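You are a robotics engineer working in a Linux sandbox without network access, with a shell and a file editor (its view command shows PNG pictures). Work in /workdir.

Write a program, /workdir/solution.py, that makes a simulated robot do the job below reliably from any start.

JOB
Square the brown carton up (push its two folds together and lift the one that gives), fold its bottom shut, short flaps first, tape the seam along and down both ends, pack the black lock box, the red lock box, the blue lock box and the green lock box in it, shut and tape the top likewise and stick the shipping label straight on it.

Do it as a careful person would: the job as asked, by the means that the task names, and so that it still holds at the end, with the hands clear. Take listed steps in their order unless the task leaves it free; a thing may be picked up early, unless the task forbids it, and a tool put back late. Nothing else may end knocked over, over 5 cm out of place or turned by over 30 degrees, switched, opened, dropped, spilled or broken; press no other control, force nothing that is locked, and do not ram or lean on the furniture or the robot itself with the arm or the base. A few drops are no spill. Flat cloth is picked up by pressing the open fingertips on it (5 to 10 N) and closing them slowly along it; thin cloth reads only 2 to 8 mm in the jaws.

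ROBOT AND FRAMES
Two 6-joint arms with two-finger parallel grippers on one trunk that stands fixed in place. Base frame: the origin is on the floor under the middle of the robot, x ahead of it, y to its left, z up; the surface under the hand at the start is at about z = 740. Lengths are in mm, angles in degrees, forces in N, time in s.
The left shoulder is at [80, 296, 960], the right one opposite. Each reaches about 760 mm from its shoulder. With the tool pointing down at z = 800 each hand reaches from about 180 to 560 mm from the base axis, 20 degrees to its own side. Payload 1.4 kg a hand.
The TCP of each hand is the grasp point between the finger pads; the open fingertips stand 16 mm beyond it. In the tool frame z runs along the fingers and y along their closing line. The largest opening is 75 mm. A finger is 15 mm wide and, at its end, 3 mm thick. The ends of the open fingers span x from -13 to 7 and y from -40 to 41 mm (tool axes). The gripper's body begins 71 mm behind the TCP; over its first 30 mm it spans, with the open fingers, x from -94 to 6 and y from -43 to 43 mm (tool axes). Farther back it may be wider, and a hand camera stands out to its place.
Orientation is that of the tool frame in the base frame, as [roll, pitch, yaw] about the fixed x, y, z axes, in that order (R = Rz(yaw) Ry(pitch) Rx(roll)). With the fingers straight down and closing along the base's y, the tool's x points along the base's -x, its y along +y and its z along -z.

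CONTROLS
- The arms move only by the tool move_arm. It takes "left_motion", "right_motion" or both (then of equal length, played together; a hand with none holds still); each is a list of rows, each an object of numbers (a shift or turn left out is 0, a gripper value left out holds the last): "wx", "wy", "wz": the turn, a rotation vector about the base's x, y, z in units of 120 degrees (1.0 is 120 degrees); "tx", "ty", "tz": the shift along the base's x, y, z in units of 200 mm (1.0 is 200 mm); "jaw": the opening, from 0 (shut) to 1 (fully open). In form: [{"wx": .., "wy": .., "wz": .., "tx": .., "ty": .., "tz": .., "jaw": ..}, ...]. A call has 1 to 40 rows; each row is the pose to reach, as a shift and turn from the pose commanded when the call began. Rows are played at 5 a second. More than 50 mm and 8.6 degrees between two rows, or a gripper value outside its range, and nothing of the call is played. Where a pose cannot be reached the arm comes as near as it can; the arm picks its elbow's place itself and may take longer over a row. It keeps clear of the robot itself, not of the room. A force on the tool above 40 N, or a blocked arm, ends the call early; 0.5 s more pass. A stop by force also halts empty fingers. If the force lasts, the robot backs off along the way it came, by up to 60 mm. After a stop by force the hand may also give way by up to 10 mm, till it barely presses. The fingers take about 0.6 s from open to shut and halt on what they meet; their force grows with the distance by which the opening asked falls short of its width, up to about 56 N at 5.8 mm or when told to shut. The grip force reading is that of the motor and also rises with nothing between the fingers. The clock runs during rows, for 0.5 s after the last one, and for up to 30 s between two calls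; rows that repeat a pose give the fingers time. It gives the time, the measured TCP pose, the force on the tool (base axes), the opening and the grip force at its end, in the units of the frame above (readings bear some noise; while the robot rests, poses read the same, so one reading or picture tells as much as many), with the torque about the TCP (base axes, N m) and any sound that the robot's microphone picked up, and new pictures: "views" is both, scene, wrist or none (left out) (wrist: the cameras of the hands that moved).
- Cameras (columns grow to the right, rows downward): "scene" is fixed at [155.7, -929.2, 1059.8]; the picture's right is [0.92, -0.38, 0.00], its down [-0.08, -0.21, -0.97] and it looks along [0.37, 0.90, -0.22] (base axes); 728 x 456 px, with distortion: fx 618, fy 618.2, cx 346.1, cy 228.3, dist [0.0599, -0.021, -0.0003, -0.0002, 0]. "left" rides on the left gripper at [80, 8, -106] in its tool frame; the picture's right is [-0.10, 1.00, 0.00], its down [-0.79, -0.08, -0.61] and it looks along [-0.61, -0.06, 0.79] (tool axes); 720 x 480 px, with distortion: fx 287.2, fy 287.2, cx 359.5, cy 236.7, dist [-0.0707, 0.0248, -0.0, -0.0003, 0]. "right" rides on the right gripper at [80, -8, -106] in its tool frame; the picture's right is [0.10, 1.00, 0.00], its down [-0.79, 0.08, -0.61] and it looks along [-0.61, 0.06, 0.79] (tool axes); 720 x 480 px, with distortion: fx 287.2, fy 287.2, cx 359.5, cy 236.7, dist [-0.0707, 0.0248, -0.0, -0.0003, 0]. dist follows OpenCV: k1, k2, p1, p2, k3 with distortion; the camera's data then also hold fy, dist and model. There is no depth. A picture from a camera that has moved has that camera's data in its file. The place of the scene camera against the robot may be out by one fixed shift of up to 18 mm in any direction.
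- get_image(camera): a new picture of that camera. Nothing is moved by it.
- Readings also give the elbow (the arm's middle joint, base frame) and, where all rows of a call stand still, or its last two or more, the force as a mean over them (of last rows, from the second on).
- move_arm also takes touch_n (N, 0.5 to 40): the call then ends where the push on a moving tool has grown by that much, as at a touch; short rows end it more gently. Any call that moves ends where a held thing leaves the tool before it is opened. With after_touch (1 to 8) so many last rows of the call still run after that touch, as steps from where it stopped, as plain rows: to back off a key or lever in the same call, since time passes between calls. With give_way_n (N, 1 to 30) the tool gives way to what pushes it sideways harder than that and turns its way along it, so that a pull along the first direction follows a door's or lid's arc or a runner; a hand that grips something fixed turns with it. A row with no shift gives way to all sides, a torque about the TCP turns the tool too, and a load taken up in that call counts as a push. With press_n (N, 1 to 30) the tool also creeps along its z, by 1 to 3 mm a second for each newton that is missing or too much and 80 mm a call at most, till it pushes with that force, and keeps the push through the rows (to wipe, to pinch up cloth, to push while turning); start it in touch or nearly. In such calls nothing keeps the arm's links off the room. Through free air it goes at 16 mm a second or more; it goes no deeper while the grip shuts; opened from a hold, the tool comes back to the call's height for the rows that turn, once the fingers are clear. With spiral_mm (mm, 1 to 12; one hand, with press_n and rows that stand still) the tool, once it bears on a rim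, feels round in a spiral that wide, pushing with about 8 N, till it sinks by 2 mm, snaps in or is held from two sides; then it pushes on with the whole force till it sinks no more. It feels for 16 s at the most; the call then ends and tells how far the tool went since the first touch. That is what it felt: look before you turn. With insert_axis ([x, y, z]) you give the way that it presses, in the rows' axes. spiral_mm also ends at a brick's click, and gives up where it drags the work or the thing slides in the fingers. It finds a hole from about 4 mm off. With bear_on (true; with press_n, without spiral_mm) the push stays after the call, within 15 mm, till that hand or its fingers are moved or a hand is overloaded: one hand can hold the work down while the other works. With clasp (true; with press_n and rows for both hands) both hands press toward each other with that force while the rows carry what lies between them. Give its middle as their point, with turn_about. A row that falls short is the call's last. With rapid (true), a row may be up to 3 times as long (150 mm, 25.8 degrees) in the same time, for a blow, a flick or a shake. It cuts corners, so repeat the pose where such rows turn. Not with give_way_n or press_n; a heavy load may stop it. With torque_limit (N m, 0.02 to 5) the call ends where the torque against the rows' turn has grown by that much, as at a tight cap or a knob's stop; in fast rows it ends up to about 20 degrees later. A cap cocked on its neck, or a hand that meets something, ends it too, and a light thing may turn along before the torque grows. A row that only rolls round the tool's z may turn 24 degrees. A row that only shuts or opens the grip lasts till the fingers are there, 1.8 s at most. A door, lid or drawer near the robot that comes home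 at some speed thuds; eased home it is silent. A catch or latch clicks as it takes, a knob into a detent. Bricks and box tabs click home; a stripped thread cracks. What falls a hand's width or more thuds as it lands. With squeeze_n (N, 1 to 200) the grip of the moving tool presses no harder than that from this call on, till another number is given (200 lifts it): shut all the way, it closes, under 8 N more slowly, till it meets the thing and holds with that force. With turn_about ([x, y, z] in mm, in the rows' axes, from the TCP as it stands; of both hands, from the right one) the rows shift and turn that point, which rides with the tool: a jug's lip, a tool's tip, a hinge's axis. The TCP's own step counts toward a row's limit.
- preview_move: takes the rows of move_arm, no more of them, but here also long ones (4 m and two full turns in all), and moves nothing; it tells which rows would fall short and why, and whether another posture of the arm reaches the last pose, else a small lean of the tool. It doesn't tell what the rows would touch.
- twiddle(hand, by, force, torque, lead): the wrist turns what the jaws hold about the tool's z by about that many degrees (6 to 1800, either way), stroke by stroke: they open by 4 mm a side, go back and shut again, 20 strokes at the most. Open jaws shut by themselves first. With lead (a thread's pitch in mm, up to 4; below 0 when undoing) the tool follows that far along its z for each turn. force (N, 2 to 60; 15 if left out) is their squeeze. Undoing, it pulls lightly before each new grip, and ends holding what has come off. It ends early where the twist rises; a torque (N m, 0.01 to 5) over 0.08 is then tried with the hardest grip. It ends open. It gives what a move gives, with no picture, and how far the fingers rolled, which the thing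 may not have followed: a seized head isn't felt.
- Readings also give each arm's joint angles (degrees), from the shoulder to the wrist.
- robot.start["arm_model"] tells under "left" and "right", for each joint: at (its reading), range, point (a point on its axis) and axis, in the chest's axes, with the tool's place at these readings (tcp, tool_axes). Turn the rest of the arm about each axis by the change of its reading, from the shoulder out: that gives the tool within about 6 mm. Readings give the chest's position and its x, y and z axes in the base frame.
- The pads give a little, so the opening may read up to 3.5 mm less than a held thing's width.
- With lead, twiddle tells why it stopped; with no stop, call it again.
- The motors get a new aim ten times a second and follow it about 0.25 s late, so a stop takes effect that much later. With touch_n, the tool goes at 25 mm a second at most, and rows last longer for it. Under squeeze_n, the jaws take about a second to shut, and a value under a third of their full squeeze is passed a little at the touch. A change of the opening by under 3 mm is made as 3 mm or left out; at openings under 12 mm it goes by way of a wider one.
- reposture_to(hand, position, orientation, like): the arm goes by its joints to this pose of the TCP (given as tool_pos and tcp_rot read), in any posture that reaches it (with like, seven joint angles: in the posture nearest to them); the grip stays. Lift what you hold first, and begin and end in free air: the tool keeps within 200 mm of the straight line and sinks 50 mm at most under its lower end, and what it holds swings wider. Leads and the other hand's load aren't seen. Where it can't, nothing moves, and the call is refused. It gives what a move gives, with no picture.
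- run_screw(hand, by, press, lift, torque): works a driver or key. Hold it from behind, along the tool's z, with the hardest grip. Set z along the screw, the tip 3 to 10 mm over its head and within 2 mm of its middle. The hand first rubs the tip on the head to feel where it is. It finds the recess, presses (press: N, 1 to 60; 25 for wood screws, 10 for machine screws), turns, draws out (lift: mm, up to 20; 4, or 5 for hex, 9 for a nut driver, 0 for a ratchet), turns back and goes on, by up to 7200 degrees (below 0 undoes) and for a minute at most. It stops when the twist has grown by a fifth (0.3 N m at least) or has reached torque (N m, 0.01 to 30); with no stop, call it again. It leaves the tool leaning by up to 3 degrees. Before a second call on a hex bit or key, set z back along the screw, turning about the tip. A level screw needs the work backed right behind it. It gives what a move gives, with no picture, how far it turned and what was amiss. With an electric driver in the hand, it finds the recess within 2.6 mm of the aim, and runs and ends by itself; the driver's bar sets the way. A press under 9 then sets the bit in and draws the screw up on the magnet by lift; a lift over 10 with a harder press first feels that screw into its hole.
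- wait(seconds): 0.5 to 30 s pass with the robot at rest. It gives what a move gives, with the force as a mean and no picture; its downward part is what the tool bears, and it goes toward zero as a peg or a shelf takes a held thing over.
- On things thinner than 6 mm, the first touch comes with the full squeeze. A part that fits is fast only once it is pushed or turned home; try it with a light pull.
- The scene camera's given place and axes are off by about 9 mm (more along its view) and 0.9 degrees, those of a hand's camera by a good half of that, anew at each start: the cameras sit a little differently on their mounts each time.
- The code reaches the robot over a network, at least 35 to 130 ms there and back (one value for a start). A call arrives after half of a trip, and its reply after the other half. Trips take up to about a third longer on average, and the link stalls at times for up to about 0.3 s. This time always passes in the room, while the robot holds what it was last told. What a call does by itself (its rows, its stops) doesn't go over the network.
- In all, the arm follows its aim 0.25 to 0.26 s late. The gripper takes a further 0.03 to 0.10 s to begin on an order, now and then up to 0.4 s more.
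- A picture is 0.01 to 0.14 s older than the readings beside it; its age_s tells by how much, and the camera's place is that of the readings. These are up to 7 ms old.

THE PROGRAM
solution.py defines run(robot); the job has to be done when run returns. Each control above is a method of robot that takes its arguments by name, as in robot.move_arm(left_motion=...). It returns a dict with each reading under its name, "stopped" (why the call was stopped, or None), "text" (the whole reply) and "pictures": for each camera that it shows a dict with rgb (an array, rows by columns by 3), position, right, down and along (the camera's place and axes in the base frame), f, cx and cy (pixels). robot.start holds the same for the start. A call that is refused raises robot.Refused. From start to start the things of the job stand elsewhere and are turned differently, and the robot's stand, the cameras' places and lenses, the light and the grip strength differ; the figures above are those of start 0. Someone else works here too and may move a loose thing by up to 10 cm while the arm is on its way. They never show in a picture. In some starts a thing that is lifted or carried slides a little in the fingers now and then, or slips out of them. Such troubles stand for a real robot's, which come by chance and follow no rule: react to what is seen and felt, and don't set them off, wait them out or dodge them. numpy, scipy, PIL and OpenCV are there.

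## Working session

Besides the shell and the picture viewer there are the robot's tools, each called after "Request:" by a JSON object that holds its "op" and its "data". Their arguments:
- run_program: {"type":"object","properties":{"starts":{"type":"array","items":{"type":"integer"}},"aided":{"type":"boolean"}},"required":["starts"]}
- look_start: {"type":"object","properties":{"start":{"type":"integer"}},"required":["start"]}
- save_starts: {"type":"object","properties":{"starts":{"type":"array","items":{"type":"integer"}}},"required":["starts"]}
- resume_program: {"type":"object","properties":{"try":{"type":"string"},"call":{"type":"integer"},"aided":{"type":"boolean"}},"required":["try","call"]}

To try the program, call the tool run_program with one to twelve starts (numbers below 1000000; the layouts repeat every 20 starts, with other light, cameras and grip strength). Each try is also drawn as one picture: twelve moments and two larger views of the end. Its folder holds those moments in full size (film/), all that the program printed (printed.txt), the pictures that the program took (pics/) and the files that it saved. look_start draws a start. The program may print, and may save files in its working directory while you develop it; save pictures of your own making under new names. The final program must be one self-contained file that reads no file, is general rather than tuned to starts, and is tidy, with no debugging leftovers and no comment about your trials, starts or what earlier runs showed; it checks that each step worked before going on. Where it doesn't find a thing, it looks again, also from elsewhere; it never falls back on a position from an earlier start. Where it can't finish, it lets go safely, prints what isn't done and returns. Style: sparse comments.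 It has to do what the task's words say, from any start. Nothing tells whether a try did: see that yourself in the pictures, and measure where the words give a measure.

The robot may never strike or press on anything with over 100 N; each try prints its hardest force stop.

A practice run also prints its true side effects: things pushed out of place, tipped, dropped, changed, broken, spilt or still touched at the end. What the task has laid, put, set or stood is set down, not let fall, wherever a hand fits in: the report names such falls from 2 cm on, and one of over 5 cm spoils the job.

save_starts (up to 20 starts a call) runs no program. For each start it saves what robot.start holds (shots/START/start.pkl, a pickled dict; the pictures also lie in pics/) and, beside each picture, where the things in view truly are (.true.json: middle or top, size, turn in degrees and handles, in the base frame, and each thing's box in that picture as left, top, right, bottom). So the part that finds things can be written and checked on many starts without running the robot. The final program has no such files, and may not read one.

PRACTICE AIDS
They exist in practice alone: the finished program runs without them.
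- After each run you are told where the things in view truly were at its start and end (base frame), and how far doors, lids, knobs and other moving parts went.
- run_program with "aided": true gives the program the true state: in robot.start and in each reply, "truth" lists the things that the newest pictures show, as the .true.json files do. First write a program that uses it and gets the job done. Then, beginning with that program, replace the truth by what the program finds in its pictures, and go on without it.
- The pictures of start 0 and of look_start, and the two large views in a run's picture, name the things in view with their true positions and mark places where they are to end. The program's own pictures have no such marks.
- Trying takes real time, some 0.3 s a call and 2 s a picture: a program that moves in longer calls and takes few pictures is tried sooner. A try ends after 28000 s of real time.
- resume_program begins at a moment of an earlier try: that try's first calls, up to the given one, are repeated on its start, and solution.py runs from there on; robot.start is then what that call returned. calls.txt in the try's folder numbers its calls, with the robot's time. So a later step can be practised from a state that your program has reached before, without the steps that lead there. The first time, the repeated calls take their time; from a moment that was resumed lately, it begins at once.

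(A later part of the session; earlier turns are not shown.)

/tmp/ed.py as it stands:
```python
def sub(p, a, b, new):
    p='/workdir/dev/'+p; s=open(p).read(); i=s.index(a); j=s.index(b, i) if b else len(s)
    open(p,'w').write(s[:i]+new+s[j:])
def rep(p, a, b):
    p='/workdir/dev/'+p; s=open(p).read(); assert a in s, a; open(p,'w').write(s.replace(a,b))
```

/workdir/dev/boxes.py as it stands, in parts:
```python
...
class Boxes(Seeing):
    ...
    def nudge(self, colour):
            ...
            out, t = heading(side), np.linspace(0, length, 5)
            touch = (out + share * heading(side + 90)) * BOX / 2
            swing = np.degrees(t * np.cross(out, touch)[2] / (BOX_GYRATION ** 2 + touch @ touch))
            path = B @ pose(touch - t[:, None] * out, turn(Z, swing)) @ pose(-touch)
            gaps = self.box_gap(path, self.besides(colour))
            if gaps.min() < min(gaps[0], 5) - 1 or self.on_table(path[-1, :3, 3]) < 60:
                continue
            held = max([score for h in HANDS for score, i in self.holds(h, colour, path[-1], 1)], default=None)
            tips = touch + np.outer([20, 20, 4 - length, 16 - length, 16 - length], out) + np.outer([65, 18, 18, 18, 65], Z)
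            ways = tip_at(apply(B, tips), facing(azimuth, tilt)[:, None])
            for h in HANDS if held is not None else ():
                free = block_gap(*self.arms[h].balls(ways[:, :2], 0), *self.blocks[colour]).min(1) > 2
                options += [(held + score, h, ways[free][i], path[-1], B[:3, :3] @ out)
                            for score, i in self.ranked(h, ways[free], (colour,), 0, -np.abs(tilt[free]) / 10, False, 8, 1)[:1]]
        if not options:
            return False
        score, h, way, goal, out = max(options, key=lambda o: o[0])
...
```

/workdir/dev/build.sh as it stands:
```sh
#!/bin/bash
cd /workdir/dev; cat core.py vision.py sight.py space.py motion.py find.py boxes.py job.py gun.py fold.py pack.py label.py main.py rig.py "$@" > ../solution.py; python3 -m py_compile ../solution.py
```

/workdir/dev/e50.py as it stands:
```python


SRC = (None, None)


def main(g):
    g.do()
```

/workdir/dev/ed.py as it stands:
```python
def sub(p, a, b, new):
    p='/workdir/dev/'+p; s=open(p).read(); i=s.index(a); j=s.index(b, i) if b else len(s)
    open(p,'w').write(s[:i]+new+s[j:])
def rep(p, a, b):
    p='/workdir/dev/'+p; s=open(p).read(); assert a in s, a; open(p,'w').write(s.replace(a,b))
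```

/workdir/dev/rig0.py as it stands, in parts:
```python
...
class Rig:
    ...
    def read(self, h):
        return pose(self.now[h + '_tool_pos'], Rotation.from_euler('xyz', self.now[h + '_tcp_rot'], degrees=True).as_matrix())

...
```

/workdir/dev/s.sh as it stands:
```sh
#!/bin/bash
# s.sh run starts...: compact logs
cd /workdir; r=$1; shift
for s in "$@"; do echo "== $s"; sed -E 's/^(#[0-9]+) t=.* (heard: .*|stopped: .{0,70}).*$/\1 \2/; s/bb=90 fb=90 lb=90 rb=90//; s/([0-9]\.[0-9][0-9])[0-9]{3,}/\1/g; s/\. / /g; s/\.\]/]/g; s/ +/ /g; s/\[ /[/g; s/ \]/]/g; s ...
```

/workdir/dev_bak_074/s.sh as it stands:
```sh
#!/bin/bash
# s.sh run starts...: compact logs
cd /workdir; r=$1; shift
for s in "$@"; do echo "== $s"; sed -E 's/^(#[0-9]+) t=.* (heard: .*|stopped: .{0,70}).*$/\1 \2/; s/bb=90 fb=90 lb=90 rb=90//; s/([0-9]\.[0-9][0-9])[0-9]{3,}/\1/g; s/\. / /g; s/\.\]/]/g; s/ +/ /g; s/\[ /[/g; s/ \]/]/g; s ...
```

Request:
{"op": "run_program", "data": {"starts": [206,13], "aided": true}}

```text
start 206: the program ran to its end; ended at 146 s after 42 calls; force stops 0; side effects: none; picture: runs/080_start206/film.png
truly, at the start (base frame, mm): brown carton middle [355.0, -82.0, 742.0], turned -91.0 degrees; black lock box middle [356.0, 122.0, 758.0], turned -10.0 degrees; brown carton inside top [315.0, -81.0, 818.0], turned -91.0 degrees; red lock box middle [367.0, 276.0, 758.0], turned -13.0 degrees; blue lock box middle [634.0, -77.0, 758.0], turned 175.0 degrees; green lock box middle [525.0, 58.0, 758.0], turned -164.0 degrees; shipping label middle [636.0, 149.0, 815.0], turned -98.0 degrees; brown carton left bottom flap middle [276.0, -46.0, 748.0], turned to 0.0 degrees (shut 90.0, open 0.0); brown carton left wall middle [356.0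, -47.0, 748.0], turned to 2.0 degrees (shut 90.0, open 0.0); brown carton front bottom flap middle [271.0, -81.0, 742.0], turned to 0.0 degrees (shut 90.0, open 0.0); brown carton left top flap middle [435.0, -48.0, 748.0], turned to 0.0 degrees (shut 90.0, open 0.0); brown carton front top flap middle [439.0, -83.0, 742.0], turned to 0.0 degrees (shut 90.0, open 0.0); brown carton back bottom flap middle [269.0, -231.0, 751.0], turned to 0.0 degrees (shut 90.0, open 0.0); brown carton back wall middle [353.0, -232.0, 751.0], turned to 178.0 degrees (shut 90.0, open 0.0); brown carton right bottom flap middle [272.0, -266.0, 744.0], turned to -0.0 degrees (shut 90.0, open 0.0); brown carton right wall middle [352.0, -267.0, 744.0], turned to 2.0 degrees (shut 90.0, open 0.0)
truly, at the end (base frame, mm): brown carton middle [355.0, -82.0, 742.0], turned -91.0 degrees; black lock box middle [379.0, 106.0, 758.0], turned -15.0 degrees; brown carton inside top [315.0, -81.0, 818.0], turned -91.0 degrees; red lock box middle [394.0, 262.0, 758.0], turned -18.0 degrees; blue lock box middle [670.0, -80.0, 758.0], turned 171.0 degrees; green lock box middle [538.0, 25.0, 758.0], turned -162.0 degrees; shipping label middle [636.0, 149.0, 815.0], turned -98.0 degrees; brown carton right bottom flap middle [272.0, -266.0, 744.0], turned to -0.0 degrees (shut 90.0, open 0.0); brown carton back bottom flap middle [269.0, -231.0, 751.0], turned to 0.0 degrees (shut 90.0, open 0.0); brown carton right wall middle [352.0, -267.0, 744.0], turned to 2.0 degrees (shut 90.0, open 0.0); brown carton back wall middle [353.0, -232.0, 751.0], turned to 178.0 degrees (shut 90.0, open 0.0); brown carton right top flap middle [432.0, -268.0, 744.0], turned to -0.0 degrees (shut 90.0, open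 0.0); brown carton back top flap middle [437.0, -233.0, 751.0], turned to 0.0 degrees (shut 90.0, open 0.0); brown carton front bottom flap middle [271.0, -81.0, 742.0], turned to 0.0 degrees (shut 90.0, open 0.0); brown carton left bottom flap middle [276.0, -46.0, 748.0], turned to 0.0 degrees (shut 90.0, open 0.0); blue tape gun middle [464.0, -526.0, 769.0], turned 7.0 degrees
truly, parts that move: brown carton left bottom flap turns from 90 (shut) to 0 (open) degrees: 0 at the start, 0 to 0 on the way, 0 at the end; brown carton left wall turns from 90 (shut) to 0 (open) degrees: 2 at the start, 2 to 2 on the way, 2 at the end; brown carton front bottom flap turns from 90 (shut) to 0 (open) degrees: 0 at the start, 0 to 0 on the way, 0 at the end; brown carton left top flap turns from 90 (shut) to 0 (open) degrees: 0 at the start, 0 to 0 on the way, 0 at the end; brown carton front top flap turns from 90 (shut) to 0 (open) degrees: 0 at the start, 0 to 0 on the way, 0 at the end; brown carton back bottom flap turns from 90 (shut) to 0 (open) degrees: 0 at the start, 0 to 0 on the way, 0 at the end; brown carton back wall turns from 90 (shut) to 0 (open) degrees: 178 at the start, 178 to 178 on the way, 178 at the end; brown carton right bottom flap turns from 90 (shut) to 0 (open) degrees: -0 at the start, -0 to -0 on the way, -0 at the end

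start 13: the program ran to its end; ended at 147 s after 42 calls; force stops 0; side effects: none; picture: runs/080_start13/film.png
truly, at the start (base frame, mm): black lock box middle [527.0, 198.0, 758.0], turned -124.0 degrees; brown carton inside top [432.0, -125.0, 818.0], turned -104.0 degrees; red lock box middle [322.0, 85.0, 758.0], turned 173.0 degrees; blue lock box middle [528.0, 54.0, 758.0], turned 11.0 degrees; green lock box middle [340.0, 259.0, 758.0], turned -106.0 degrees; shipping label middle [650.0, 90.0, 815.0], turned -87.0 degrees; brown carton left bottom flap middle [401.0, -82.0, 748.0], turned to 0.0 degrees (shut 90.0, open 0.0); brown carton front bottom flap middle [389.0, -115.0, 742.0], turned to 0.0 degrees (shut 90.0, open 0.0); brown carton back bottom flap middle [353.0, -260.0, 751.0], turned to 0.0 degrees (shut 90.0, open 0.0); brown carton left wall middle [479.0, -101.0, 748.0], turned to 2.0 degrees (shut 90.0, open 0.0); brown carton right bottom flap middle [349.0, -295.0, 744.0], turned to -0.0 degrees (shut 90.0, open 0.0); brown carton back wall middle [435.0, -280.0, 751.0], turned to 178.0 degrees (shut 90.0, open 0.0); brown carton right wall middle [426.0, -315.0, 744.0], turned to 2.0 degrees (shut 90.0, open 0.0); brown carton left top flap middle [556.0, -120.0, 748.0], turned to 0.0 degrees (shut 90.0, open 0.0); brown carton front top flap middle [552.0, -155.0, 742.0], turned to 0.0 degrees (shut 90.0, open 0.0); brown carton back top flap middle [516.0, -300.0, 751.0], turned to 0.0 degrees (shut 90.0, open 0.0)
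truly, at the end (base frame, mm): brown carton middle [470.0, -135.0, 742.0], turned -104.0 degrees; black lock box middle [520.0, 169.0, 758.0], turned -116.0 degrees; brown carton inside top [432.0, -125.0, 818.0], turned -104.0 degrees; red lock box middle [345.0, 70.0, 758.0], turned 167.0 degrees; blue lock box middle [541.0, 34.0, 758.0], turned 29.0 degrees; green lock box middle [327.0, 233.0, 758.0], turned -111.0 degrees; shipping label middle [650.0, 90.0, 815.0], turned -87.0 degrees; brown carton right bottom flap middle [349.0, -295.0, 744.0], turned to -0.0 degrees (shut 90.0, open 0.0); brown carton back bottom flap middle [353.0, -260.0, 751.0], turned to 0.0 degrees (shut 90.0, open 0.0); brown carton right wall middle [426.0, -315.0, 744.0], turned to 2.0 degrees (shut 90.0, open 0.0); brown carton back wall middle [435.0, -280.0, 751.0], turned to 178.0 degrees (shut 90.0, open 0.0); blue tape gun middle [440.0, -499.0, 769.0], turned 13.0 degrees; brown carton front bottom flap middle [389.0, -115.0, 742.0], turned to 0.0 degrees (shut 90.0, open 0.0); brown carton back top flap middle [516.0, -300.0, 751.0], turned to 0.0 degrees (shut 90.0, open 0.0); brown carton left bottom flap middle [401.0, -82.0, 748.0], turned to 0.0 degrees (shut 90.0, open 0.0); brown carton left wall middle [479.0, -101.0, 748.0], turned to 2.0 degrees (shut 90.0, open 0.0)
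truly, parts that move: brown carton left bottom flap turns from 90 (shut) to 0 (open) degrees: 0 at the start, 0 to 0 on the way, 0 at the end; brown carton front bottom flap turns from 90 (shut) to 0 (open) degrees: 0 at the start, 0 to 0 on the way, 0 at the end; brown carton back bottom flap turns from 90 (shut) to 0 (open) degrees: 0 at the start, 0 to 0 on the way, 0 at the end; brown carton left wall turns from 90 (shut) to 0 (open) degrees: 2 at the start, 2 to 2 on the way, 2 at the end; brown carton right bottom flap turns from 90 (shut) to 0 (open) degrees: -0 at the start, -0 to -0 on the way, -0 at the end; brown carton back wall turns from 90 (shut) to 0 (open) degrees: 178 at the start, 178 to 178 on the way, 178 at the end; brown carton right wall turns from 90 (shut) to 0 (open) degrees: 2 at the start, 2 to 2 on the way, 2 at the end; brown carton left top flap turns from 90 (shut) to 0 (open) degrees: 0 at the start, 0 to 0 on the way, 0 at the end
```

```bash
cd /workdir; G="nudge|found.*lock|Trouble|FAILED|Error" dev/s.sh 080 206 13
```

```text
== 206
nudge black [358.1 120.9 170.4] [378.5 110.9 162.3] left 30.0 48
nudged True
nudge red [367.8 275.4 167.7] [387.7 264.5 159.7] left 30.0 36
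nudged True
nudge blue [637.2 -76.3 175.8] [662.1 -78.1 175.8] right 23.66 27
nudged True
nudge green [526.9 58.3 16.6] [534 34.3 16.6] left 28.66 26
nudged True
== 13
nudge black [527 198.8 56.1] [520.3 177.1 64.2] left 30.0 34
nudged True
nudge red [322.6 84 173.4] [343.5 75.1 165.3] left 30.0 40
nudged True
nudge blue [528.8 54.9 11.7] [538.4 42.8 29.2] left 28.66 22
nudged True
nudge green [340.1 257.9 74.6] [328.1 238.6 66.6] left 30.0 40
nudged True
```

```bash
cd /workdir/dev; sed -n 75,86p vision.py; cat > /tmp/e.py <<'E'
from ed import *
import re
rep('boxes.py','[20, 20, 4 - length, 16 - length, 16 - length]','[20, 20, 10 - length, 24 - length, 24 - length]')
s=open('vision.py').read()
s2=re.sub(r'    def on_level\(self, u, z\):\n(?:        .*\n)+\n','',s)
assert s2!=s; open('vision.py','w').write(s2)
E
PYTHONPATH=. python3 /tmp/e.py; ./build.sh e50.py
```

```text
        K = np.array([[self.f[0], 0, self.c[0]], [0, self.f[1], self.c[1]], [0, 0, 1]])
        x = cv2.undistortPointsIter(np.asarray(u, float).reshape(-1, 1, 2), K, self.dist, None, None, (3, 30, 1e-6))[:, 0]
        return np.c_[x, np.ones(len(x))] @ self.T[:3, :3].T

    def on_level(self, u, z):
        d = self.rays(u)
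        return self.T[:3, 3] + d * (z - self.T[2, 3]) / np.minimum(d[:, 2:], -1e-3)

    def sample(self, P, image=None):
        u = self.project(P).astype(np.float32)
        shape = u.shape[:-1]
        u = u.reshape(-1, shape[-1], 2)
```

Request:
{"op": "run_program", "data": {"starts": [227,228,229,230,231,232,233,234,235,236,237,239], "aided": true}}

```text
start 227: the program ran to its end; ended at 822 s after 339 calls; force stops 0; side effects: none; picture: runs/081_start227/film.png
truly, at the start (base frame, mm): brown carton middle [523.0, -95.0, 742.0], turned -87.0 degrees; black lock box middle [445.0, 103.0, 758.0], turned -2.0 degrees; brown carton inside top [483.0, -97.0, 818.0], turned -87.0 degrees; red lock box middle [380.0, 206.0, 758.0], turned 46.0 degrees; blue lock box middle [571.0, 100.0, 758.0], turned 88.0 degrees; green lock box middle [486.0, 235.0, 758.0], turned 84.0 degrees; shipping label middle [693.0, 87.0, 815.0], turned -74.0 degrees; brown carton front bottom flap middle [439.0, -100.0, 742.0], turned to 0.0 degrees (shut 90.0, open 0.0); brown carton left bottom flap middle [441.0, -64.0, 748.0], turned to 0.0 degrees (shut 90.0, open 0.0); brown carton back bottom flap middle [448.0, -249.0, 751.0], turned to 0.0 degrees (shut 90.0, open 0.0); brown carton left wall middle [520.0, -60.0, 748.0], turned to 2.0 degrees (shut 90.0, open 0.0); brown carton right bottom flap middle [454.0, -284.0, 744.0], turned to -0.0 degrees (shut 90.0, open 0.0); brown carton back wall middle [532.0, -244.0, 751.0], turned to 178.0 degrees (shut 90.0, open 0.0); brown carton right wall middle [534.0, -280.0, 744.0], turned to 2.0 degrees (shut 90.0, open 0.0); brown carton left top flap middle [600.0, -55.0, 748.0], turned to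 0.0 degrees (shut 90.0, open 0.0); brown carton front top flap middle [606.0, -90.0, 742.0], turned to 0.0 degrees (shut 90.0, open 0.0)
truly, at the end (base frame, mm): brown carton middle [399.0, -225.0, 861.0], turned -48.0 degrees; black lock box middle [445.0, 103.0, 758.0], turned -2.0 degrees; brown carton inside top [455.0, -173.0, 901.0], turned -48.0 degrees; red lock box middle [380.0, 206.0, 758.0], turned 46.0 degrees; blue lock box middle [570.0, 101.0, 758.0], turned 88.0 degrees; green lock box middle [486.0, 235.0, 758.0], turned 84.0 degrees; shipping label middle [693.0, 87.0, 815.0], turned -74.0 degrees; brown carton front bottom flap middle [427.0, -199.0, 907.0], turned to 90.3 degrees (shut 90.0, open 0.0); brown carton front top flap middle [399.0, -225.0, 778.0], turned to 0.7 degrees (shut 90.0, open 0.0); brown carton left bottom flap middle [407.0, -121.0, 903.0], turned to 90.0 degrees (shut 90.0, open 0.0); brown carton right bottom flap middle [507.0, -229.0, 903.0], turned to 90.0 degrees (shut 90.0, open 0.0); brown carton left wall middle [382.0, -92.0, 861.0], turned to 88.3 degrees (shut 90.0, open 0.0); brown carton back bottom flap middle [487.0, -150.0, 907.0], turned to 90.3 degrees (shut 90.0, open 0.0); brown carton right wall middle [532.0, -257.0, 861.0], turned to 88.3 degrees (shut 90.0, open 0.0); brown carton left top flap middle [382.0, -93.0, 782.0], turned to 1.2 degrees (shut 90.0, open 0.0); brown carton right top flap middle [532.0, -258.0, 782.0], turned to -0.0 degrees (shut 90.0, open 0.0)
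truly, parts that move: brown carton front bottom flap turns from 90 (shut) to 0 (open) degrees: 0 at the start, -2.6 to 90.3 on the way, 90.3 at the end; brown carton left bottom flap turns from 90 (shut) to 0 (open) degrees: 0 at the start, 0 to 120.6 on the way, 90 at the end; brown carton back bottom flap turns from 90 (shut) to 0 (open) degrees: 0 at the start, -14.2 to 90.3 on the way, 90.3 at the end; brown carton left wall turns from 90 (shut) to 0 (open) degrees: 2 at the start, 2 to 135 on the way, 88.3 at the end; brown carton right bottom flap turns from 90 (shut) to 0 (open) degrees: -0 at the start, -0 to 121.9 on the way, 90 at the end; brown carton back wall turns from 90 (shut) to 0 (open) degrees: 178 at the start, 45 to 178 on the way, 91.7 at the end; brown carton right wall turns from 90 (shut) to 0 (open) degrees: 2 at the start, 2 to 135 on the way, 88.3 at the end; brown carton left top flap turns from 90 (shut) to 0 (open) degrees: 0 at the start, 0 to 1.3 on the way, 1.2 at the end

start 228: the program ran to its end; ended at 1096 s after 489 calls; force stops 0; side effects: none; picture: runs/081_start228/film.png
truly, at the start (base frame, mm): brown carton middle [354.0, -147.0, 742.0], turned -62.0 degrees; black lock box middle [311.0, 46.0, 758.0], turned -171.0 degrees; brown carton inside top [319.0, -166.0, 818.0], turned -62.0 degrees; red lock box middle [310.0, 198.0, 758.0], turned 73.0 degrees; blue lock box middle [492.0, 44.0, 758.0], turned -3.0 degrees; green lock box middle [535.0, 201.0, 758.0], turned 133.0 degrees; shipping label middle [624.0, 54.0, 815.0], turned -89.0 degrees; brown carton left bottom flap middle [267.0, -154.0, 748.0], turned to 0.0 degrees (shut 90.0, open 0.0); brown carton left wall middle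 [337.0, -116.0, 748.0], turned to 2.0 degrees (shut 90.0, open 0.0); brown carton front bottom flap middle [280.0, -187.0, 742.0], turned to 0.0 degrees (shut 90.0, open 0.0); brown carton left top flap middle [407.0, -78.0, 748.0], turned to 0.0 degrees (shut 90.0, open 0.0); brown carton front top flap middle [428.0, -107.0, 742.0], turned to 0.0 degrees (shut 90.0, open 0.0); brown carton back bottom flap middle [351.0, -319.0, 751.0], turned to 0.0 degrees (shut 90.0, open 0.0); brown carton back wall middle [425.0, -279.0, 751.0], turned to 178.0 degrees (shut 90.0, open 0.0); brown carton back top flap middle [499.0, -239.0, 751.0], turned to 0.0 degrees (shut 90.0, open 0.0); brown carton right bottom flap middle [371.0, -348.0, 744.0], turned to -0.0 degrees (shut 90.0, open 0.0)
truly, at the end (base frame, mm): brown carton middle [456.0, -73.0, 787.0], turned -47.0 degrees; shipping label middle [384.0, -152.0, 835.0], turned -137.0 degrees; brown carton back top flap middle [372.0, -152.0, 833.0], turned to 90.2 degrees (shut 90.0, open 0.0); brown carton back wall middle [344.0, -178.0, 787.0], turned to 90.2 degrees (shut 90.0, open 0.0); brown carton right top flap middle [450.0, -179.0, 829.0], turned to 89.9 degrees (shut 90.0, open 0.0); brown carton left top flap middle [350.0, -72.0, 829.0], turned to 89.9 degrees (shut 90.0, open 0.0); brown carton back bottom flap middle [372.0, -152.0, 742.0], turned to 90.0 degrees (shut 90.0, open 0.0); brown carton right wall middle [476.0, -207.0, 787.0], turned to 89.8 degrees (shut 90.0, open 0.0); brown carton front top flap middle [428.0, -99.0, 833.0], turned to 90.2 degrees (shut 90.0, open 0.0); brown carton left wall middle [324.0, -44.0, 787.0], turned to 89.8 degrees (shut 90.0, open 0.0); blue tape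 gun middle [439.0, -550.0, 769.0], turned 4.0 degrees
truly, parts that move: brown carton left bottom flap turns from 90 (shut) to 0 (open) degrees: 0 at the start, 0 to 120.7 on the way, 89.7 at the end; brown carton left wall turns from 90 (shut) to 0 (open) degrees: 2 at the start, 2 to 92.2 on the way, 89.8 at the end; brown carton front bottom flap turns from 90 (shut) to 0 (open) degrees: 0 at the start, -0.1 to 90.3 on the way, 90 at the end; brown carton left top flap turns from 90 (shut) to 0 (open) degrees: 0 at the start, 0 to 119.2 on the way, 89.9 at the end; brown carton front top flap turns from 90 (shut) to 0 (open) degrees: 0 at the start, -15.7 to 90.3 on the way, 90.2 at the end; brown carton back bottom flap turns from 90 (shut) to 0 (open) degrees: 0 at the start, -13.4 to 90.3 on the way, 90 at the end; brown carton back wall turns from 90 (shut) to 0 (open) degrees: 178 at the start, 45 to 178 on the way, 90.2 at the end; brown carton back top flap turns from 90 (shut) to 0 (open) degrees: 0 at the start, -1.2 to 90.3 on the way, 90.2 at the end

start 229: the program ran to its end; ended at 1054 s after 488 calls; force stops 0; side effects: none; picture: runs/081_start229/film.png
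truly, at the start (base frame, mm): brown carton middle [350.0, -153.0, 742.0], turned -64.0 degrees; black lock box middle [356.0, 72.0, 758.0], turned -152.0 degrees; brown carton inside top [314.0, -170.0, 818.0], turned -64.0 degrees; red lock box middle [376.0, 255.0, 758.0], turned -93.0 degrees; blue lock box middle [488.0, 93.0, 758.0], turned 171.0 degrees; green lock box middle [542.0, 217.0, 758.0], turned 120.0 degrees; shipping label middle [675.0, 123.0, 815.0], turned -112.0 degrees; brown carton left bottom flap middle [263.0, -157.0, 748.0], turned to 0.0 degrees (shut 90.0, open 0.0); brown carton left wall middle [334.0, -121.0, 748.0], turned to 2.0 degrees (shut 90.0, open 0.0); brown carton front bottom flap middle [275.0, -190.0, 742.0], turned to 0.0 degrees (shut 90.0, open 0.0); brown carton left top flap middle [406.0, -86.0, 748.0], turned to 0.0 degrees (shut 90.0, open 0.0); brown carton front top flap middle [425.0, -116.0, 742.0], turned to 0.0 degrees (shut 90.0, open 0.0); brown carton back bottom flap middle [341.0, -324.0, 751.0], turned to 0.0 degrees (shut 90.0, open 0.0); brown carton back wall middle [416.0, -287.0, 751.0], turned to 178.0 degrees (shut 90.0, open 0.0); brown carton back top flap middle [491.0, -250.0, 751.0], turned to 0.0 degrees (shut 90.0, open 0.0); brown carton right bottom flap middle [360.0, -354.0, 744.0], turned to -0.0 degrees (shut 90.0, open 0.0)
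truly, at the end (base frame, mm): brown carton middle [478.0, -97.0, 787.0], turned -52.0 degrees; shipping label middle [396.0, -172.0, 835.0], turned -142.0 degrees; brown carton back top flap middle [387.0, -169.0, 833.0], turned to 90.2 degrees (shut 90.0, open 0.0); brown carton back wall middle [357.0, -192.0, 787.0], turned to 90.5 degrees (shut 90.0, open 0.0); brown carton right top flap middle [462.0, -203.0, 829.0], turned to 89.9 degrees (shut 90.0, open 0.0); brown carton left top flap middle [372.0, -86.0, 829.0], turned to 89.9 degrees (shut 90.0, open 0.0); brown carton back bottom flap middle [387.0, -169.0, 742.0], turned to 90.0 degrees (shut 90.0, open 0.0); brown carton right wall middle [485.0, -233.0, 787.0], turned to 89.5 degrees (shut 90.0, open 0.0); brown carton front top flap middle [447.0, -120.0, 833.0], turned to 90.2 degrees (shut 90.0, open 0.0); brown carton left wall middle [349.0, -56.0, 787.0], turned to 89.5 degrees (shut 90.0, open 0.0); blue tape gun middle [511.0, -456.0, 769.0], turned 15.0 degrees
truly, parts that move: brown carton left bottom flap turns from 90 (shut) to 0 (open) degrees: 0 at the start, 0 to 121.7 on the way, 89.7 at the end; brown carton left wall turns from 90 (shut) to 0 (open) degrees: 2 at the start, 2 to 135 on the way, 89.5 at the end; brown carton front bottom flap turns from 90 (shut) to 0 (open) degrees: 0 at the start, -2.1 to 90.3 on the way, 90 at the end; brown carton left top flap turns from 90 (shut) to 0 (open) degrees: 0 at the start, 0 to 119 on the way, 89.9 at the end; brown carton front top flap turns from 90 (shut) to 0 (open) degrees: 0 at the start, -15.9 to 90.3 on the way, 90.2 at the end; brown carton back bottom flap turns from 90 (shut) to 0 (open) degrees: 0 at the start, -14.5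 to 90.3 on the way, 90 at the end; brown carton back wall turns from 90 (shut) to 0 (open) degrees: 178 at the start, 45 to 178 on the way, 90.5 at the end; brown carton back top flap turns from 90 (shut) to 0 (open) degrees: 0 at the start, -0.6 to 90.3 on the way, 90.2 at the end

start 230: the program ran to its end; ended at 1352 s after 595 calls; force stops 0; side effects: none; picture: runs/081_start230/film.png
truly, at the start (base frame, mm): brown carton middle [430.0, -65.0, 742.0], turned -90.0 degrees; black lock box middle [611.0, 37.0, 758.0], turned 51.0 degrees; brown carton inside top [390.0, -65.0, 818.0], turned -90.0 degrees; red lock box middle [336.0, 319.0, 758.0], turned -31.0 degrees; blue lock box middle [466.0, 320.0, 758.0], turned 167.0 degrees; green lock box middle [428.0, 144.0, 758.0], turned 33.0 degrees; shipping label middle [625.0, 180.0, 815.0], turned -90.0 degrees; brown carton left bottom flap middle [350.0, -30.0, 748.0], turned to 0.0 degrees (shut 90.0, open 0.0); brown carton front bottom flap middle [346.0, -65.0, 742.0], turned to 0.0 degrees (shut 90.0, open 0.0); brown carton left wall middle [430.0, -30.0, 748.0], turned to 2.0 degrees (shut 90.0, open 0.0); brown carton back bottom flap middle [346.0, -215.0, 751.0], turned to 0.0 degrees (shut 90.0, open 0.0); brown carton back wall middle [430.0, -215.0, 751.0], turned to 178.0 degrees (shut 90.0, open 0.0); brown carton right bottom flap middle [350.0, -250.0, 744.0], turned to -0.0 degrees (shut 90.0, open 0.0); brown carton left top flap middle [510.0, -30.0, 748.0], turned to 0.0 degrees (shut 90.0, open 0.0); brown carton front top flap middle [514.0, -65.0, 742.0], turned to 0.0 degrees (shut 90.0, open 0.0); brown carton right wall middle [430.0, -250.0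, 744.0], turned to 2.0 degrees (shut 90.0, open 0.0)
truly, at the end (base frame, mm): brown carton middle [476.0, -98.0, 787.0], turned -51.0 degrees; shipping label middle [398.0, -173.0, 835.0], turned -141.0 degrees; brown carton back top flap middle [387.0, -171.0, 833.0], turned to 90.2 degrees (shut 90.0, open 0.0); brown carton back wall middle [357.0, -195.0, 787.0], turned to 90.7 degrees (shut 90.0, open 0.0); brown carton right top flap middle [462.0, -204.0, 829.0], turned to 89.9 degrees (shut 90.0, open 0.0); brown carton left top flap middle [371.0, -89.0, 829.0], turned to 89.9 degrees (shut 90.0, open 0.0); brown carton back bottom flap middle [387.0, -171.0, 742.0], turned to 90.0 degrees (shut 90.0, open 0.0); brown carton front top flap middle [446.0, -122.0, 833.0], turned to 90.2 degrees (shut 90.0, open 0.0); brown carton right wall middle [486.0, -234.0, 787.0], turned to 89.3 degrees (shut 90.0, open 0.0); brown carton left wall middle [347.0, -59.0, 787.0], turned to 89.3 degrees (shut 90.0, open 0.0); blue tape gun middle [513.0, -442.0, 769.0], turned 11.0 degrees
truly, parts that move: brown carton left bottom flap turns from 90 (shut) to 0 (open) degrees: 0 at the start, 0 to 120.4 on the way, 89.7 at the end; brown carton front bottom flap turns from 90 (shut) to 0 (open) degrees: 0 at the start, -2.1 to 90.3 on the way, 90 at the end; brown carton left wall turns from 90 (shut) to 0 (open) degrees: 2 at the start, 2 to 135 on the way, 89.3 at the end; brown carton back bottom flap turns from 90 (shut) to 0 (open) degrees: 0 at the start, -15.6 to 90.3 on the way, 90 at the end; brown carton back wall turns from 90 (shut) to 0 (open) degrees: 178 at the start, 45 to 178 on the way, 90.7 at the end; brown carton right bottom flap turns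 from 90 (shut) to 0 (open) degrees: -0 at the start, -0 to 121.1 on the way, 89.7 at the end; brown carton left top flap turns from 90 (shut) to 0 (open) degrees: 0 at the start, 0 to 119.8 on the way, 89.9 at the end; brown carton front top flap turns from 90 (shut) to 0 (open) degrees: 0 at the start, -14.4 to 90.3 on the way, 90.2 at the end

start 231: the program ran to its end; ended at 403 s after 148 calls; force stops 0; side effects: none; picture: runs/081_start231/film.png
truly, at the start (base frame, mm): brown carton middle [377.0, -212.0, 742.0], turned -144.0 degrees; black lock box middle [431.0, 20.0, 758.0], turned 5.0 degrees; brown carton inside top [354.0, -181.0, 818.0], turned -144.0 degrees; red lock box middle [532.0, 108.0, 758.0], turned -102.0 degrees; blue lock box middle [521.0, -86.0, 758.0], turned -52.0 degrees; green lock box middle [702.0, 43.0, 758.0], turned 33.0 degrees; shipping label middle [709.0, -85.0, 815.0], turned -144.0 degrees; brown carton left wall middle [405.0, -192.0, 748.0], turned to 2.0 degrees (shut 90.0, open 0.0); brown carton left bottom flap middle [358.0, -127.0, 748.0], turned to 0.0 degrees (shut 90.0, open 0.0); brown carton front bottom flap middle [327.0, -145.0, 742.0], turned to 0.0 degrees (shut 90.0, open 0.0); brown carton left top flap middle [453.0, -256.0, 748.0], turned to 0.0 degrees (shut 90.0, open 0.0); brown carton front top flap middle [427.0, -280.0, 742.0], turned to 0.0 degrees (shut 90.0, open 0.0); brown carton back wall middle [256.0, -301.0, 751.0], turned to 178.0 degrees (shut 90.0, open 0.0); brown carton back bottom flap middle [207.0, -234.0, 751.0], turned to 0.0 degrees (shut 90.0, open 0.0); brown carton back top flap middle [306.0, -369.0, 751.0], turned to 0.0 degrees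 (shut 90.0, open 0.0); brown carton right bottom flap middle [181.0, -257.0, 744.0], turned to -0.0 degrees (shut 90.0, open 0.0)
truly, at the end (base frame, mm): black lock box middle [581.0, 241.0, 758.0], turned 0.0 degrees; brown carton inside top [507.0, -38.0, 822.0], turned 169.0 degrees; red lock box middle [260.0, -185.0, 763.0], turned -81.0 degrees; blue lock box middle [252.0, -347.0, 758.0], turned 60.0 degrees; green lock box middle [368.0, -323.0, 758.0], turned -61.0 degrees; shipping label middle [709.0, -85.0, 815.0], turned -144.0 degrees; blue tape gun middle [119.0, -537.0, 769.0], turned -17.0 degrees; brown carton back top flap middle [338.0, -130.0, 749.0], turned to 0.5 degrees (shut 90.0, open 0.0); brown carton right top flap middle [305.0, -120.0, 742.0], turned to -0.1 degrees (shut 90.0, open 0.0); carton leaflet middle [544.0, -434.0, 873.0], turned -153.0 degrees; brown carton front top flap middle [485.0, -160.0, 746.0], turned to 0.0 degrees (shut 90.0, open 0.0); brown carton back wall middle [354.0, -48.0, 750.0], turned to 178.0 degrees (shut 90.0, open 0.0); brown carton right wall middle [320.0, -41.0, 742.0], turned to 2.0 degrees (shut 90.0, open 0.0); brown carton right bottom flap middle [336.0, 37.0, 742.0], turned to 0.0 degrees (shut 90.0, open 0.0); brown carton back bottom flap middle [371.0, 34.0, 749.0], turned to 0.0 degrees (shut 90.0, open 0.0); brown carton left top flap middle [520.0, -163.0, 753.0], turned to 0.3 degrees (shut 90.0, open 0.0)
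truly, parts that move: brown carton left wall turns from 90 (shut) to 0 (open) degrees: 2 at the start, 2 to 2 on the way, 2 at the end; brown carton left bottom flap turns from 90 (shut) to 0 (open) degrees: 0 at the start, 0 to 0 on the way, 0 at the end; brown carton front bottom flap turns from 90 (shut) to 0 (open) degrees: 0 at the start, 0 to 0 on the way, 0 at the end; brown carton left top flap turns from 90 (shut) to 0 (open) degrees: 0 at the start, 0 to 0.3 on the way, 0.3 at the end; brown carton front top flap turns from 90 (shut) to 0 (open) degrees: 0 at the start, 0 to 0 on the way, 0 at the end; brown carton back wall turns from 90 (shut) to 0 (open) degrees: 178 at the start, 178 to 178 on the way, 178 at the end; brown carton back bottom flap turns from 90 (shut) to 0 (open) degrees: 0 at the start, 0 to 0 on the way, 0 at the end; brown carton back top flap turns from 90 (shut) to 0 (open) degrees: 0 at the start, 0 to 0.5 on the way, 0.5 at the end

start 232: the program ran to its end; ended at 1049 s after 470 calls; force stops 0; side effects: none; picture: runs/081_start232/film.png
truly, at the start (base frame, mm): brown carton middle [413.0, -37.0, 742.0], turned -66.0 degrees; black lock box middle [361.0, 239.0, 758.0], turned 33.0 degrees; brown carton inside top [377.0, -53.0, 818.0], turned -66.0 degrees; red lock box middle [391.0, 420.0, 758.0], turned 7.0 degrees; blue lock box middle [494.0, 169.0, 758.0], turned 152.0 degrees; green lock box middle [568.0, 338.0, 758.0], turned -69.0 degrees; shipping label middle [673.0, 209.0, 815.0], turned -86.0 degrees; brown carton left bottom flap middle [326.0, -37.0, 748.0], turned to 0.0 degrees (shut 90.0, open 0.0); brown carton front bottom flap middle [336.0, -70.0, 742.0], turned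 to 0.0 degrees (shut 90.0, open 0.0); brown carton left wall middle [399.0, -5.0, 748.0], turned to 2.0 degrees (shut 90.0, open 0.0); brown carton left top flap middle [472.0, 27.0, 748.0], turned to 0.0 degrees (shut 90.0, open 0.0); brown carton back bottom flap middle [396.0, -208.0, 751.0], turned to 0.0 degrees (shut 90.0, open 0.0); brown carton front top flap middle [490.0, -3.0, 742.0], turned to 0.0 degrees (shut 90.0, open 0.0); brown carton back wall middle [473.0, -174.0, 751.0], turned to 178.0 degrees (shut 90.0, open 0.0); brown carton right bottom flap middle [414.0, -238.0, 744.0], turned to -0.0 degrees (shut 90.0, open 0.0); brown carton right wall middle [487.0, -206.0, 744.0], turned to 2.0 degrees (shut 90.0, open 0.0)
truly, at the end (base frame, mm): brown carton middle [477.0, -96.0, 787.0], turned -50.0 degrees; shipping label middle [401.0, -173.0, 835.0], turned -140.0 degrees; brown carton back top flap middle [390.0, -172.0, 833.0], turned to 90.2 degrees (shut 90.0, open 0.0); brown carton back wall middle [361.0, -196.0, 787.0], turned to 91.0 degrees (shut 90.0, open 0.0); brown carton right top flap middle [466.0, -203.0, 829.0], turned to 89.9 degrees (shut 90.0, open 0.0); brown carton left top flap middle [372.0, -89.0, 829.0], turned to 89.9 degrees (shut 90.0, open 0.0); brown carton back bottom flap middle [390.0, -172.0, 742.0], turned to 90.0 degrees (shut 90.0, open 0.0); brown carton front top flap middle [448.0, -121.0, 833.0], turned to 90.2 degrees (shut 90.0, open 0.0); brown carton right wall middle [490.0, -232.0, 787.0], turned to 89.0 degrees (shut 90.0, open 0.0); brown carton left wall middle [347.0, -60.0, 787.0], turned to 89.0 degrees (shut 90.0, open 0.0); blue tape gun middle [486.0, -412.0, 769.0], turned -9.0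 degrees
truly, parts that move: brown carton left bottom flap turns from 90 (shut) to 0 (open) degrees: 0 at the start, 0 to 124.3 on the way, 89.7 at the end; brown carton front bottom flap turns from 90 (shut) to 0 (open) degrees: 0 at the start, 0 to 90.3 on the way, 90 at the end; brown carton left wall turns from 90 (shut) to 0 (open) degrees: 2 at the start, 2 to 135 on the way, 89 at the end; brown carton left top flap turns from 90 (shut) to 0 (open) degrees: 0 at the start, 0 to 118.4 on the way, 89.9 at the end; brown carton back bottom flap turns from 90 (shut) to 0 (open) degrees: 0 at the start, -15 to 90.3 on the way, 90 at the end; brown carton front top flap turns from 90 (shut) to 0 (open) degrees: 0 at the start, -15.7 to 90.3 on the way, 90.2 at the end; brown carton back wall turns from 90 (shut) to 0 (open) degrees: 178 at the start, 45 to 178 on the way, 91 at the end; brown carton right bottom flap turns from 90 (shut) to 0 (open) degrees: -0 at the start, -0 to 123.9 on the way, 89.7 at the end

start 233: the program ran to its end; ended at 531 s after 210 calls; force stops 0; side effects: none; picture: runs/081_start233/film.png
truly, at the start (base frame, mm): brown carton middle [470.0, -135.0, 742.0], turned -104.0 degrees; black lock box middle [527.0, 198.0, 758.0], turned -124.0 degrees; brown carton inside top [432.0, -125.0, 818.0], turned -104.0 degrees; red lock box middle [322.0, 85.0, 758.0], turned 173.0 degrees; blue lock box middle [528.0, 54.0, 758.0], turned 11.0 degrees; green lock box middle [340.0, 259.0, 758.0], turned -106.0 degrees; shipping label middle [650.0, 90.0, 815.0], turned -87.0 degrees; brown carton left bottom flap middle [401.0, -82.0, 748.0], turned to 0.0 degrees (shut 90.0, open 0.0); brown carton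 front bottom flap middle [389.0, -115.0, 742.0], turned to 0.0 degrees (shut 90.0, open 0.0); brown carton back bottom flap middle [353.0, -260.0, 751.0], turned to 0.0 degrees (shut 90.0, open 0.0); brown carton left wall middle [479.0, -101.0, 748.0], turned to 2.0 degrees (shut 90.0, open 0.0); brown carton right bottom flap middle [349.0, -295.0, 744.0], turned to -0.0 degrees (shut 90.0, open 0.0); brown carton back wall middle [435.0, -280.0, 751.0], turned to 178.0 degrees (shut 90.0, open 0.0); brown carton right wall middle [426.0, -315.0, 744.0], turned to 2.0 degrees (shut 90.0, open 0.0); brown carton left top flap middle [556.0, -120.0, 748.0], turned to 0.0 degrees (shut 90.0, open 0.0); brown carton front top flap middle [552.0, -155.0, 742.0], turned to 0.0 degrees (shut 90.0, open 0.0)
truly, at the end (base frame, mm): brown carton middle [354.0, -140.0, 861.0], turned -48.0 degrees; brown carton inside top [411.0, -89.0, 901.0], turned -48.0 degrees; red lock box middle [322.0, 85.0, 758.0], turned 173.0 degrees; blue lock box middle [462.0, 336.0, 758.0], turned 99.0 degrees; green lock box middle [340.0, 259.0, 758.0], turned -106.0 degrees; shipping label middle [650.0, 90.0, 815.0], turned -87.0 degrees; brown carton front bottom flap middle [382.0, -115.0, 907.0], turned to 90.2 degrees (shut 90.0, open 0.0); brown carton right bottom flap middle [460.0, -143.0, 903.0], turned to 90.0 degrees (shut 90.0, open 0.0); brown carton front top flap middle [354.0, -140.0, 778.0], turned to 0.3 degrees (shut 90.0, open 0.0); brown carton right wall middle [486.0, -171.0, 861.0], turned to 89.9 degrees (shut 90.0, open 0.0); brown carton left bottom flap middle [361.0, -34.0, 903.0], turned to 90.0 degrees (shut 90.0, open 0.0); brown carton back bottom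 flap middle [440.0, -63.0, 907.0], turned to 90.3 degrees (shut 90.0, open 0.0); brown carton right top flap middle [486.0, -172.0, 782.0], turned to -0.0 degrees (shut 90.0, open 0.0); brown carton left wall middle [336.0, -6.0, 861.0], turned to 89.9 degrees (shut 90.0, open 0.0); brown carton back wall middle [468.0, -37.0, 861.0], turned to 90.1 degrees (shut 90.0, open 0.0); brown carton left top flap middle [336.0, -6.0, 782.0], turned to 0.1 degrees (shut 90.0, open 0.0)
truly, parts that move: brown carton left bottom flap turns from 90 (shut) to 0 (open) degrees: 0 at the start, 0 to 120.1 on the way, 90 at the end; brown carton front bottom flap turns from 90 (shut) to 0 (open) degrees: 0 at the start, -0.1 to 90.3 on the way, 90.2 at the end; brown carton back bottom flap turns from 90 (shut) to 0 (open) degrees: 0 at the start, -13.4 to 90.3 on the way, 90.3 at the end; brown carton left wall turns from 90 (shut) to 0 (open) degrees: 2 at the start, 2 to 135 on the way, 89.9 at the end; brown carton right bottom flap turns from 90 (shut) to 0 (open) degrees: -0 at the start, -0 to 121 on the way, 90 at the end; brown carton back wall turns from 90 (shut) to 0 (open) degrees: 178 at the start, 45 to 178 on the way, 90.1 at the end; brown carton right wall turns from 90 (shut) to 0 (open) degrees: 2 at the start, 2 to 135 on the way, 89.9 at the end; brown carton left top flap turns from 90 (shut) to 0 (open) degrees: 0 at the start, 0 to 0.1 on the way, 0.1 at the end

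start 234: the program ran to its end; ended at 1320 s after 553 calls; force stops 0; side effects: none; picture: runs/081_start234/film.png
truly, at the start (base frame, mm): brown carton middle [326.0, -115.0, 742.0], turned -80.0 degrees; black lock box middle [311.0, 66.0, 758.0], turned 10.0 degrees; brown carton inside top [287.0, -121.0, 818.0], turned -80.0 degrees; red lock box middle [326.0, 274.0, 758.0], turned 41.0 degrees; blue lock box middle [462.0, 65.0, 758.0], turned -7.0 degrees; green lock box middle [477.0, 172.0, 758.0], turned -21.0 degrees; shipping label middle [651.0, 146.0, 815.0], turned -67.0 degrees; brown carton left wall middle [320.0, -80.0, 748.0], turned to 2.0 degrees (shut 90.0, open 0.0); brown carton left bottom flap middle [241.0, -94.0, 748.0], turned to 0.0 degrees (shut 90.0, open 0.0); brown carton front bottom flap middle [243.0, -129.0, 742.0], turned to 0.0 degrees (shut 90.0, open 0.0); brown carton left top flap middle [399.0, -66.0, 748.0], turned to 0.0 degrees (shut 90.0, open 0.0); brown carton front top flap middle [408.0, -100.0, 742.0], turned to 0.0 degrees (shut 90.0, open 0.0); brown carton back wall middle [351.0, -262.0, 751.0], turned to 178.0 degrees (shut 90.0, open 0.0); brown carton back bottom flap middle [269.0, -277.0, 751.0], turned to 0.0 degrees (shut 90.0, open 0.0); brown carton back top flap middle [434.0, -248.0, 751.0], turned to 0.0 degrees (shut 90.0, open 0.0); brown carton right wall middle [357.0, -297.0, 744.0], turned to 2.0 degrees (shut 90.0, open 0.0)
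truly, at the end (base frame, mm): brown carton middle [461.0, -107.0, 787.0], turned -50.0 degrees; red lock box middle [407.0, -230.0, 765.0], turned 134.0 degrees; green lock box middle [458.0, -176.0, 765.0], turned -48.0 degrees; shipping label middle [651.0, 146.0, 815.0], turned -67.0 degrees; brown carton back top flap middle [367.0, -187.0, 856.0], turned to 52.7 degrees (shut 90.0, open 0.0); brown carton back wall middle [344.0, -206.0, 787.0], turned to 90.4 degrees (shut 90.0, open 0.0); brown carton right top flap middle [450.0, -213.0, 831.0], turned to 87.4 degrees (shut 90.0, open 0.0); brown carton left top flap middle [355.0, -100.0, 831.0], turned to 87.4 degrees (shut 90.0, open 0.0); brown carton front top flap middle [438.0, -126.0, 856.0], turned to 52.7 degrees (shut 90.0, open 0.0); brown carton back bottom flap middle [373.0, -182.0, 742.0], turned to 90.0 degrees (shut 90.0, open 0.0); brown carton right wall middle [475.0, -242.0, 787.0], turned to 89.6 degrees (shut 90.0, open 0.0); brown carton left wall middle [330.0, -71.0, 787.0], turned to 89.6 degrees (shut 90.0, open 0.0); brown carton right bottom flap middle [450.0, -213.0, 745.0], turned to 89.7 degrees (shut 90.0, open 0.0); blue tape gun middle [451.0, -670.0, 767.0], turned 99.0 degrees
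truly, parts that move: brown carton left wall turns from 90 (shut) to 0 (open) degrees: 2 at the start, 2 to 91.6 on the way, 89.6 at the end; brown carton left bottom flap turns from 90 (shut) to 0 (open) degrees: 0 at the start, 0 to 119.9 on the way, 89.7 at the end; brown carton front bottom flap turns from 90 (shut) to 0 (open) degrees: 0 at the start, 0 to 90.3 on the way, 90 at the end; brown carton left top flap turns from 90 (shut) to 0 (open) degrees: 0 at the start, 0 to 119.7 on the way, 87.4 at the end; brown carton front top flap turns from 90 (shut) to 0 (open) degrees: 0 at the start, -14.2 to 90.3 on the way, 52.7 at the end; brown carton back wall turns from 90 (shut) to 0 (open) degrees: 178 at the start, 45.1 to 178 on the way, 90.4 at the end; brown carton back bottom flap turns from 90 (shut) to 0 (open) degrees: 0 at the start, -14.5 to 90.3 on the way, 90 at the end; brown carton back top flap turns from 90 (shut) to 0 (open) degrees: 0 at the start, 0 to 90.4 on the way, 52.7 at the end

start 235: the program ran to its end; ended at 1093 s after 481 calls; force stops 0; side effects: none; picture: runs/081_start235/film.png
truly, at the start (base frame, mm): brown carton middle [423.0, -126.0, 742.0], turned -96.0 degrees; black lock box middle [404.0, 83.0, 758.0], turned 138.0 degrees; brown carton inside top [384.0, -122.0, 818.0], turned -96.0 degrees; red lock box middle [397.0, 272.0, 758.0], turned -144.0 degrees; blue lock box middle [534.0, 112.0, 758.0], turned 136.0 degrees; green lock box middle [583.0, 235.0, 758.0], turned -87.0 degrees; shipping label middle [669.0, 205.0, 815.0], turned -83.0 degrees; brown carton left bottom flap middle [347.0, -82.0, 748.0], turned to 0.0 degrees (shut 90.0, open 0.0); brown carton front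 bottom flap middle [340.0, -117.0, 742.0], turned to 0.0 degrees (shut 90.0, open 0.0); brown carton left wall middle [427.0, -91.0, 748.0], turned to 2.0 degrees (shut 90.0, open 0.0); brown carton back bottom flap middle [324.0, -266.0, 751.0], turned to 0.0 degrees (shut 90.0, open 0.0); brown carton left top flap middle [506.0, -100.0, 748.0], turned to 0.0 degrees (shut 90.0, open 0.0); brown carton front top flap middle [506.0, -135.0, 742.0], turned to 0.0 degrees (shut 90.0, open 0.0); brown carton right bottom flap middle [324.0, -301.0, 744.0], turned to -0.0 degrees (shut 90.0, open 0.0); brown carton back wall middle [407.0, -275.0, 751.0], turned to 178.0 degrees (shut 90.0, open 0.0); brown carton right wall middle [403.0, -310.0, 744.0], turned to 2.0 degrees (shut 90.0, open 0.0)
truly, at the end (base frame, mm): brown carton middle [490.0, -97.0, 787.0], turned -52.0 degrees; shipping label middle [409.0, -171.0, 835.0], turned -141.0 degrees; brown carton back top flap middle [400.0, -169.0, 833.0], turned to 90.2 degrees (shut 90.0, open 0.0); brown carton back wall middle [370.0, -193.0, 787.0], turned to 90.5 degrees (shut 90.0, open 0.0); brown carton right top flap middle [475.0, -203.0, 829.0], turned to 89.9 degrees (shut 90.0, open 0.0); brown carton left top flap middle [384.0, -87.0, 829.0], turned to 89.9 degrees (shut 90.0, open 0.0); brown carton back bottom flap middle [400.0, -169.0, 742.0], turned to 90.0 degrees (shut 90.0, open 0.0); brown carton front top flap middle [460.0, -121.0, 833.0], turned to 90.2 degrees (shut 90.0, open 0.0); brown carton right wall middle [499.0, -233.0, 787.0], turned to 89.5 degrees (shut 90.0, open 0.0); brown carton left wall middle [361.0, -57.0, 787.0], turned to 89.5 degrees (shut 90.0, open 0.0);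 blue tape gun middle [521.0, -542.0, 769.0], turned 15.0 degrees
truly, parts that move: brown carton left bottom flap turns from 90 (shut) to 0 (open) degrees: 0 at the start, 0 to 118.1 on the way, 89.7 at the end; brown carton front bottom flap turns from 90 (shut) to 0 (open) degrees: 0 at the start, -1.9 to 90.3 on the way, 90 at the end; brown carton left wall turns from 90 (shut) to 0 (open) degrees: 2 at the start, 2 to 135 on the way, 89.5 at the end; brown carton back bottom flap turns from 90 (shut) to 0 (open) degrees: 0 at the start, -13.9 to 90.3 on the way, 90 at the end; brown carton left top flap turns from 90 (shut) to 0 (open) degrees: 0 at the start, 0 to 118 on the way, 89.9 at the end; brown carton front top flap turns from 90 (shut) to 0 (open) degrees: 0 at the start, -15 to 90.3 on the way, 90.2 at the end; brown carton right bottom flap turns from 90 (shut) to 0 (open) degrees: -0 at the start, -0 to 121.4 on the way, 89.7 at the end; brown carton back wall turns from 90 (shut) to 0 (open) degrees: 178 at the start, 45 to 178 on the way, 90.5 at the end

start 236: the program ran to its end; ended at 1101 s after 472 calls; force stops 0; side effects: none; picture: runs/081_start236/film.png
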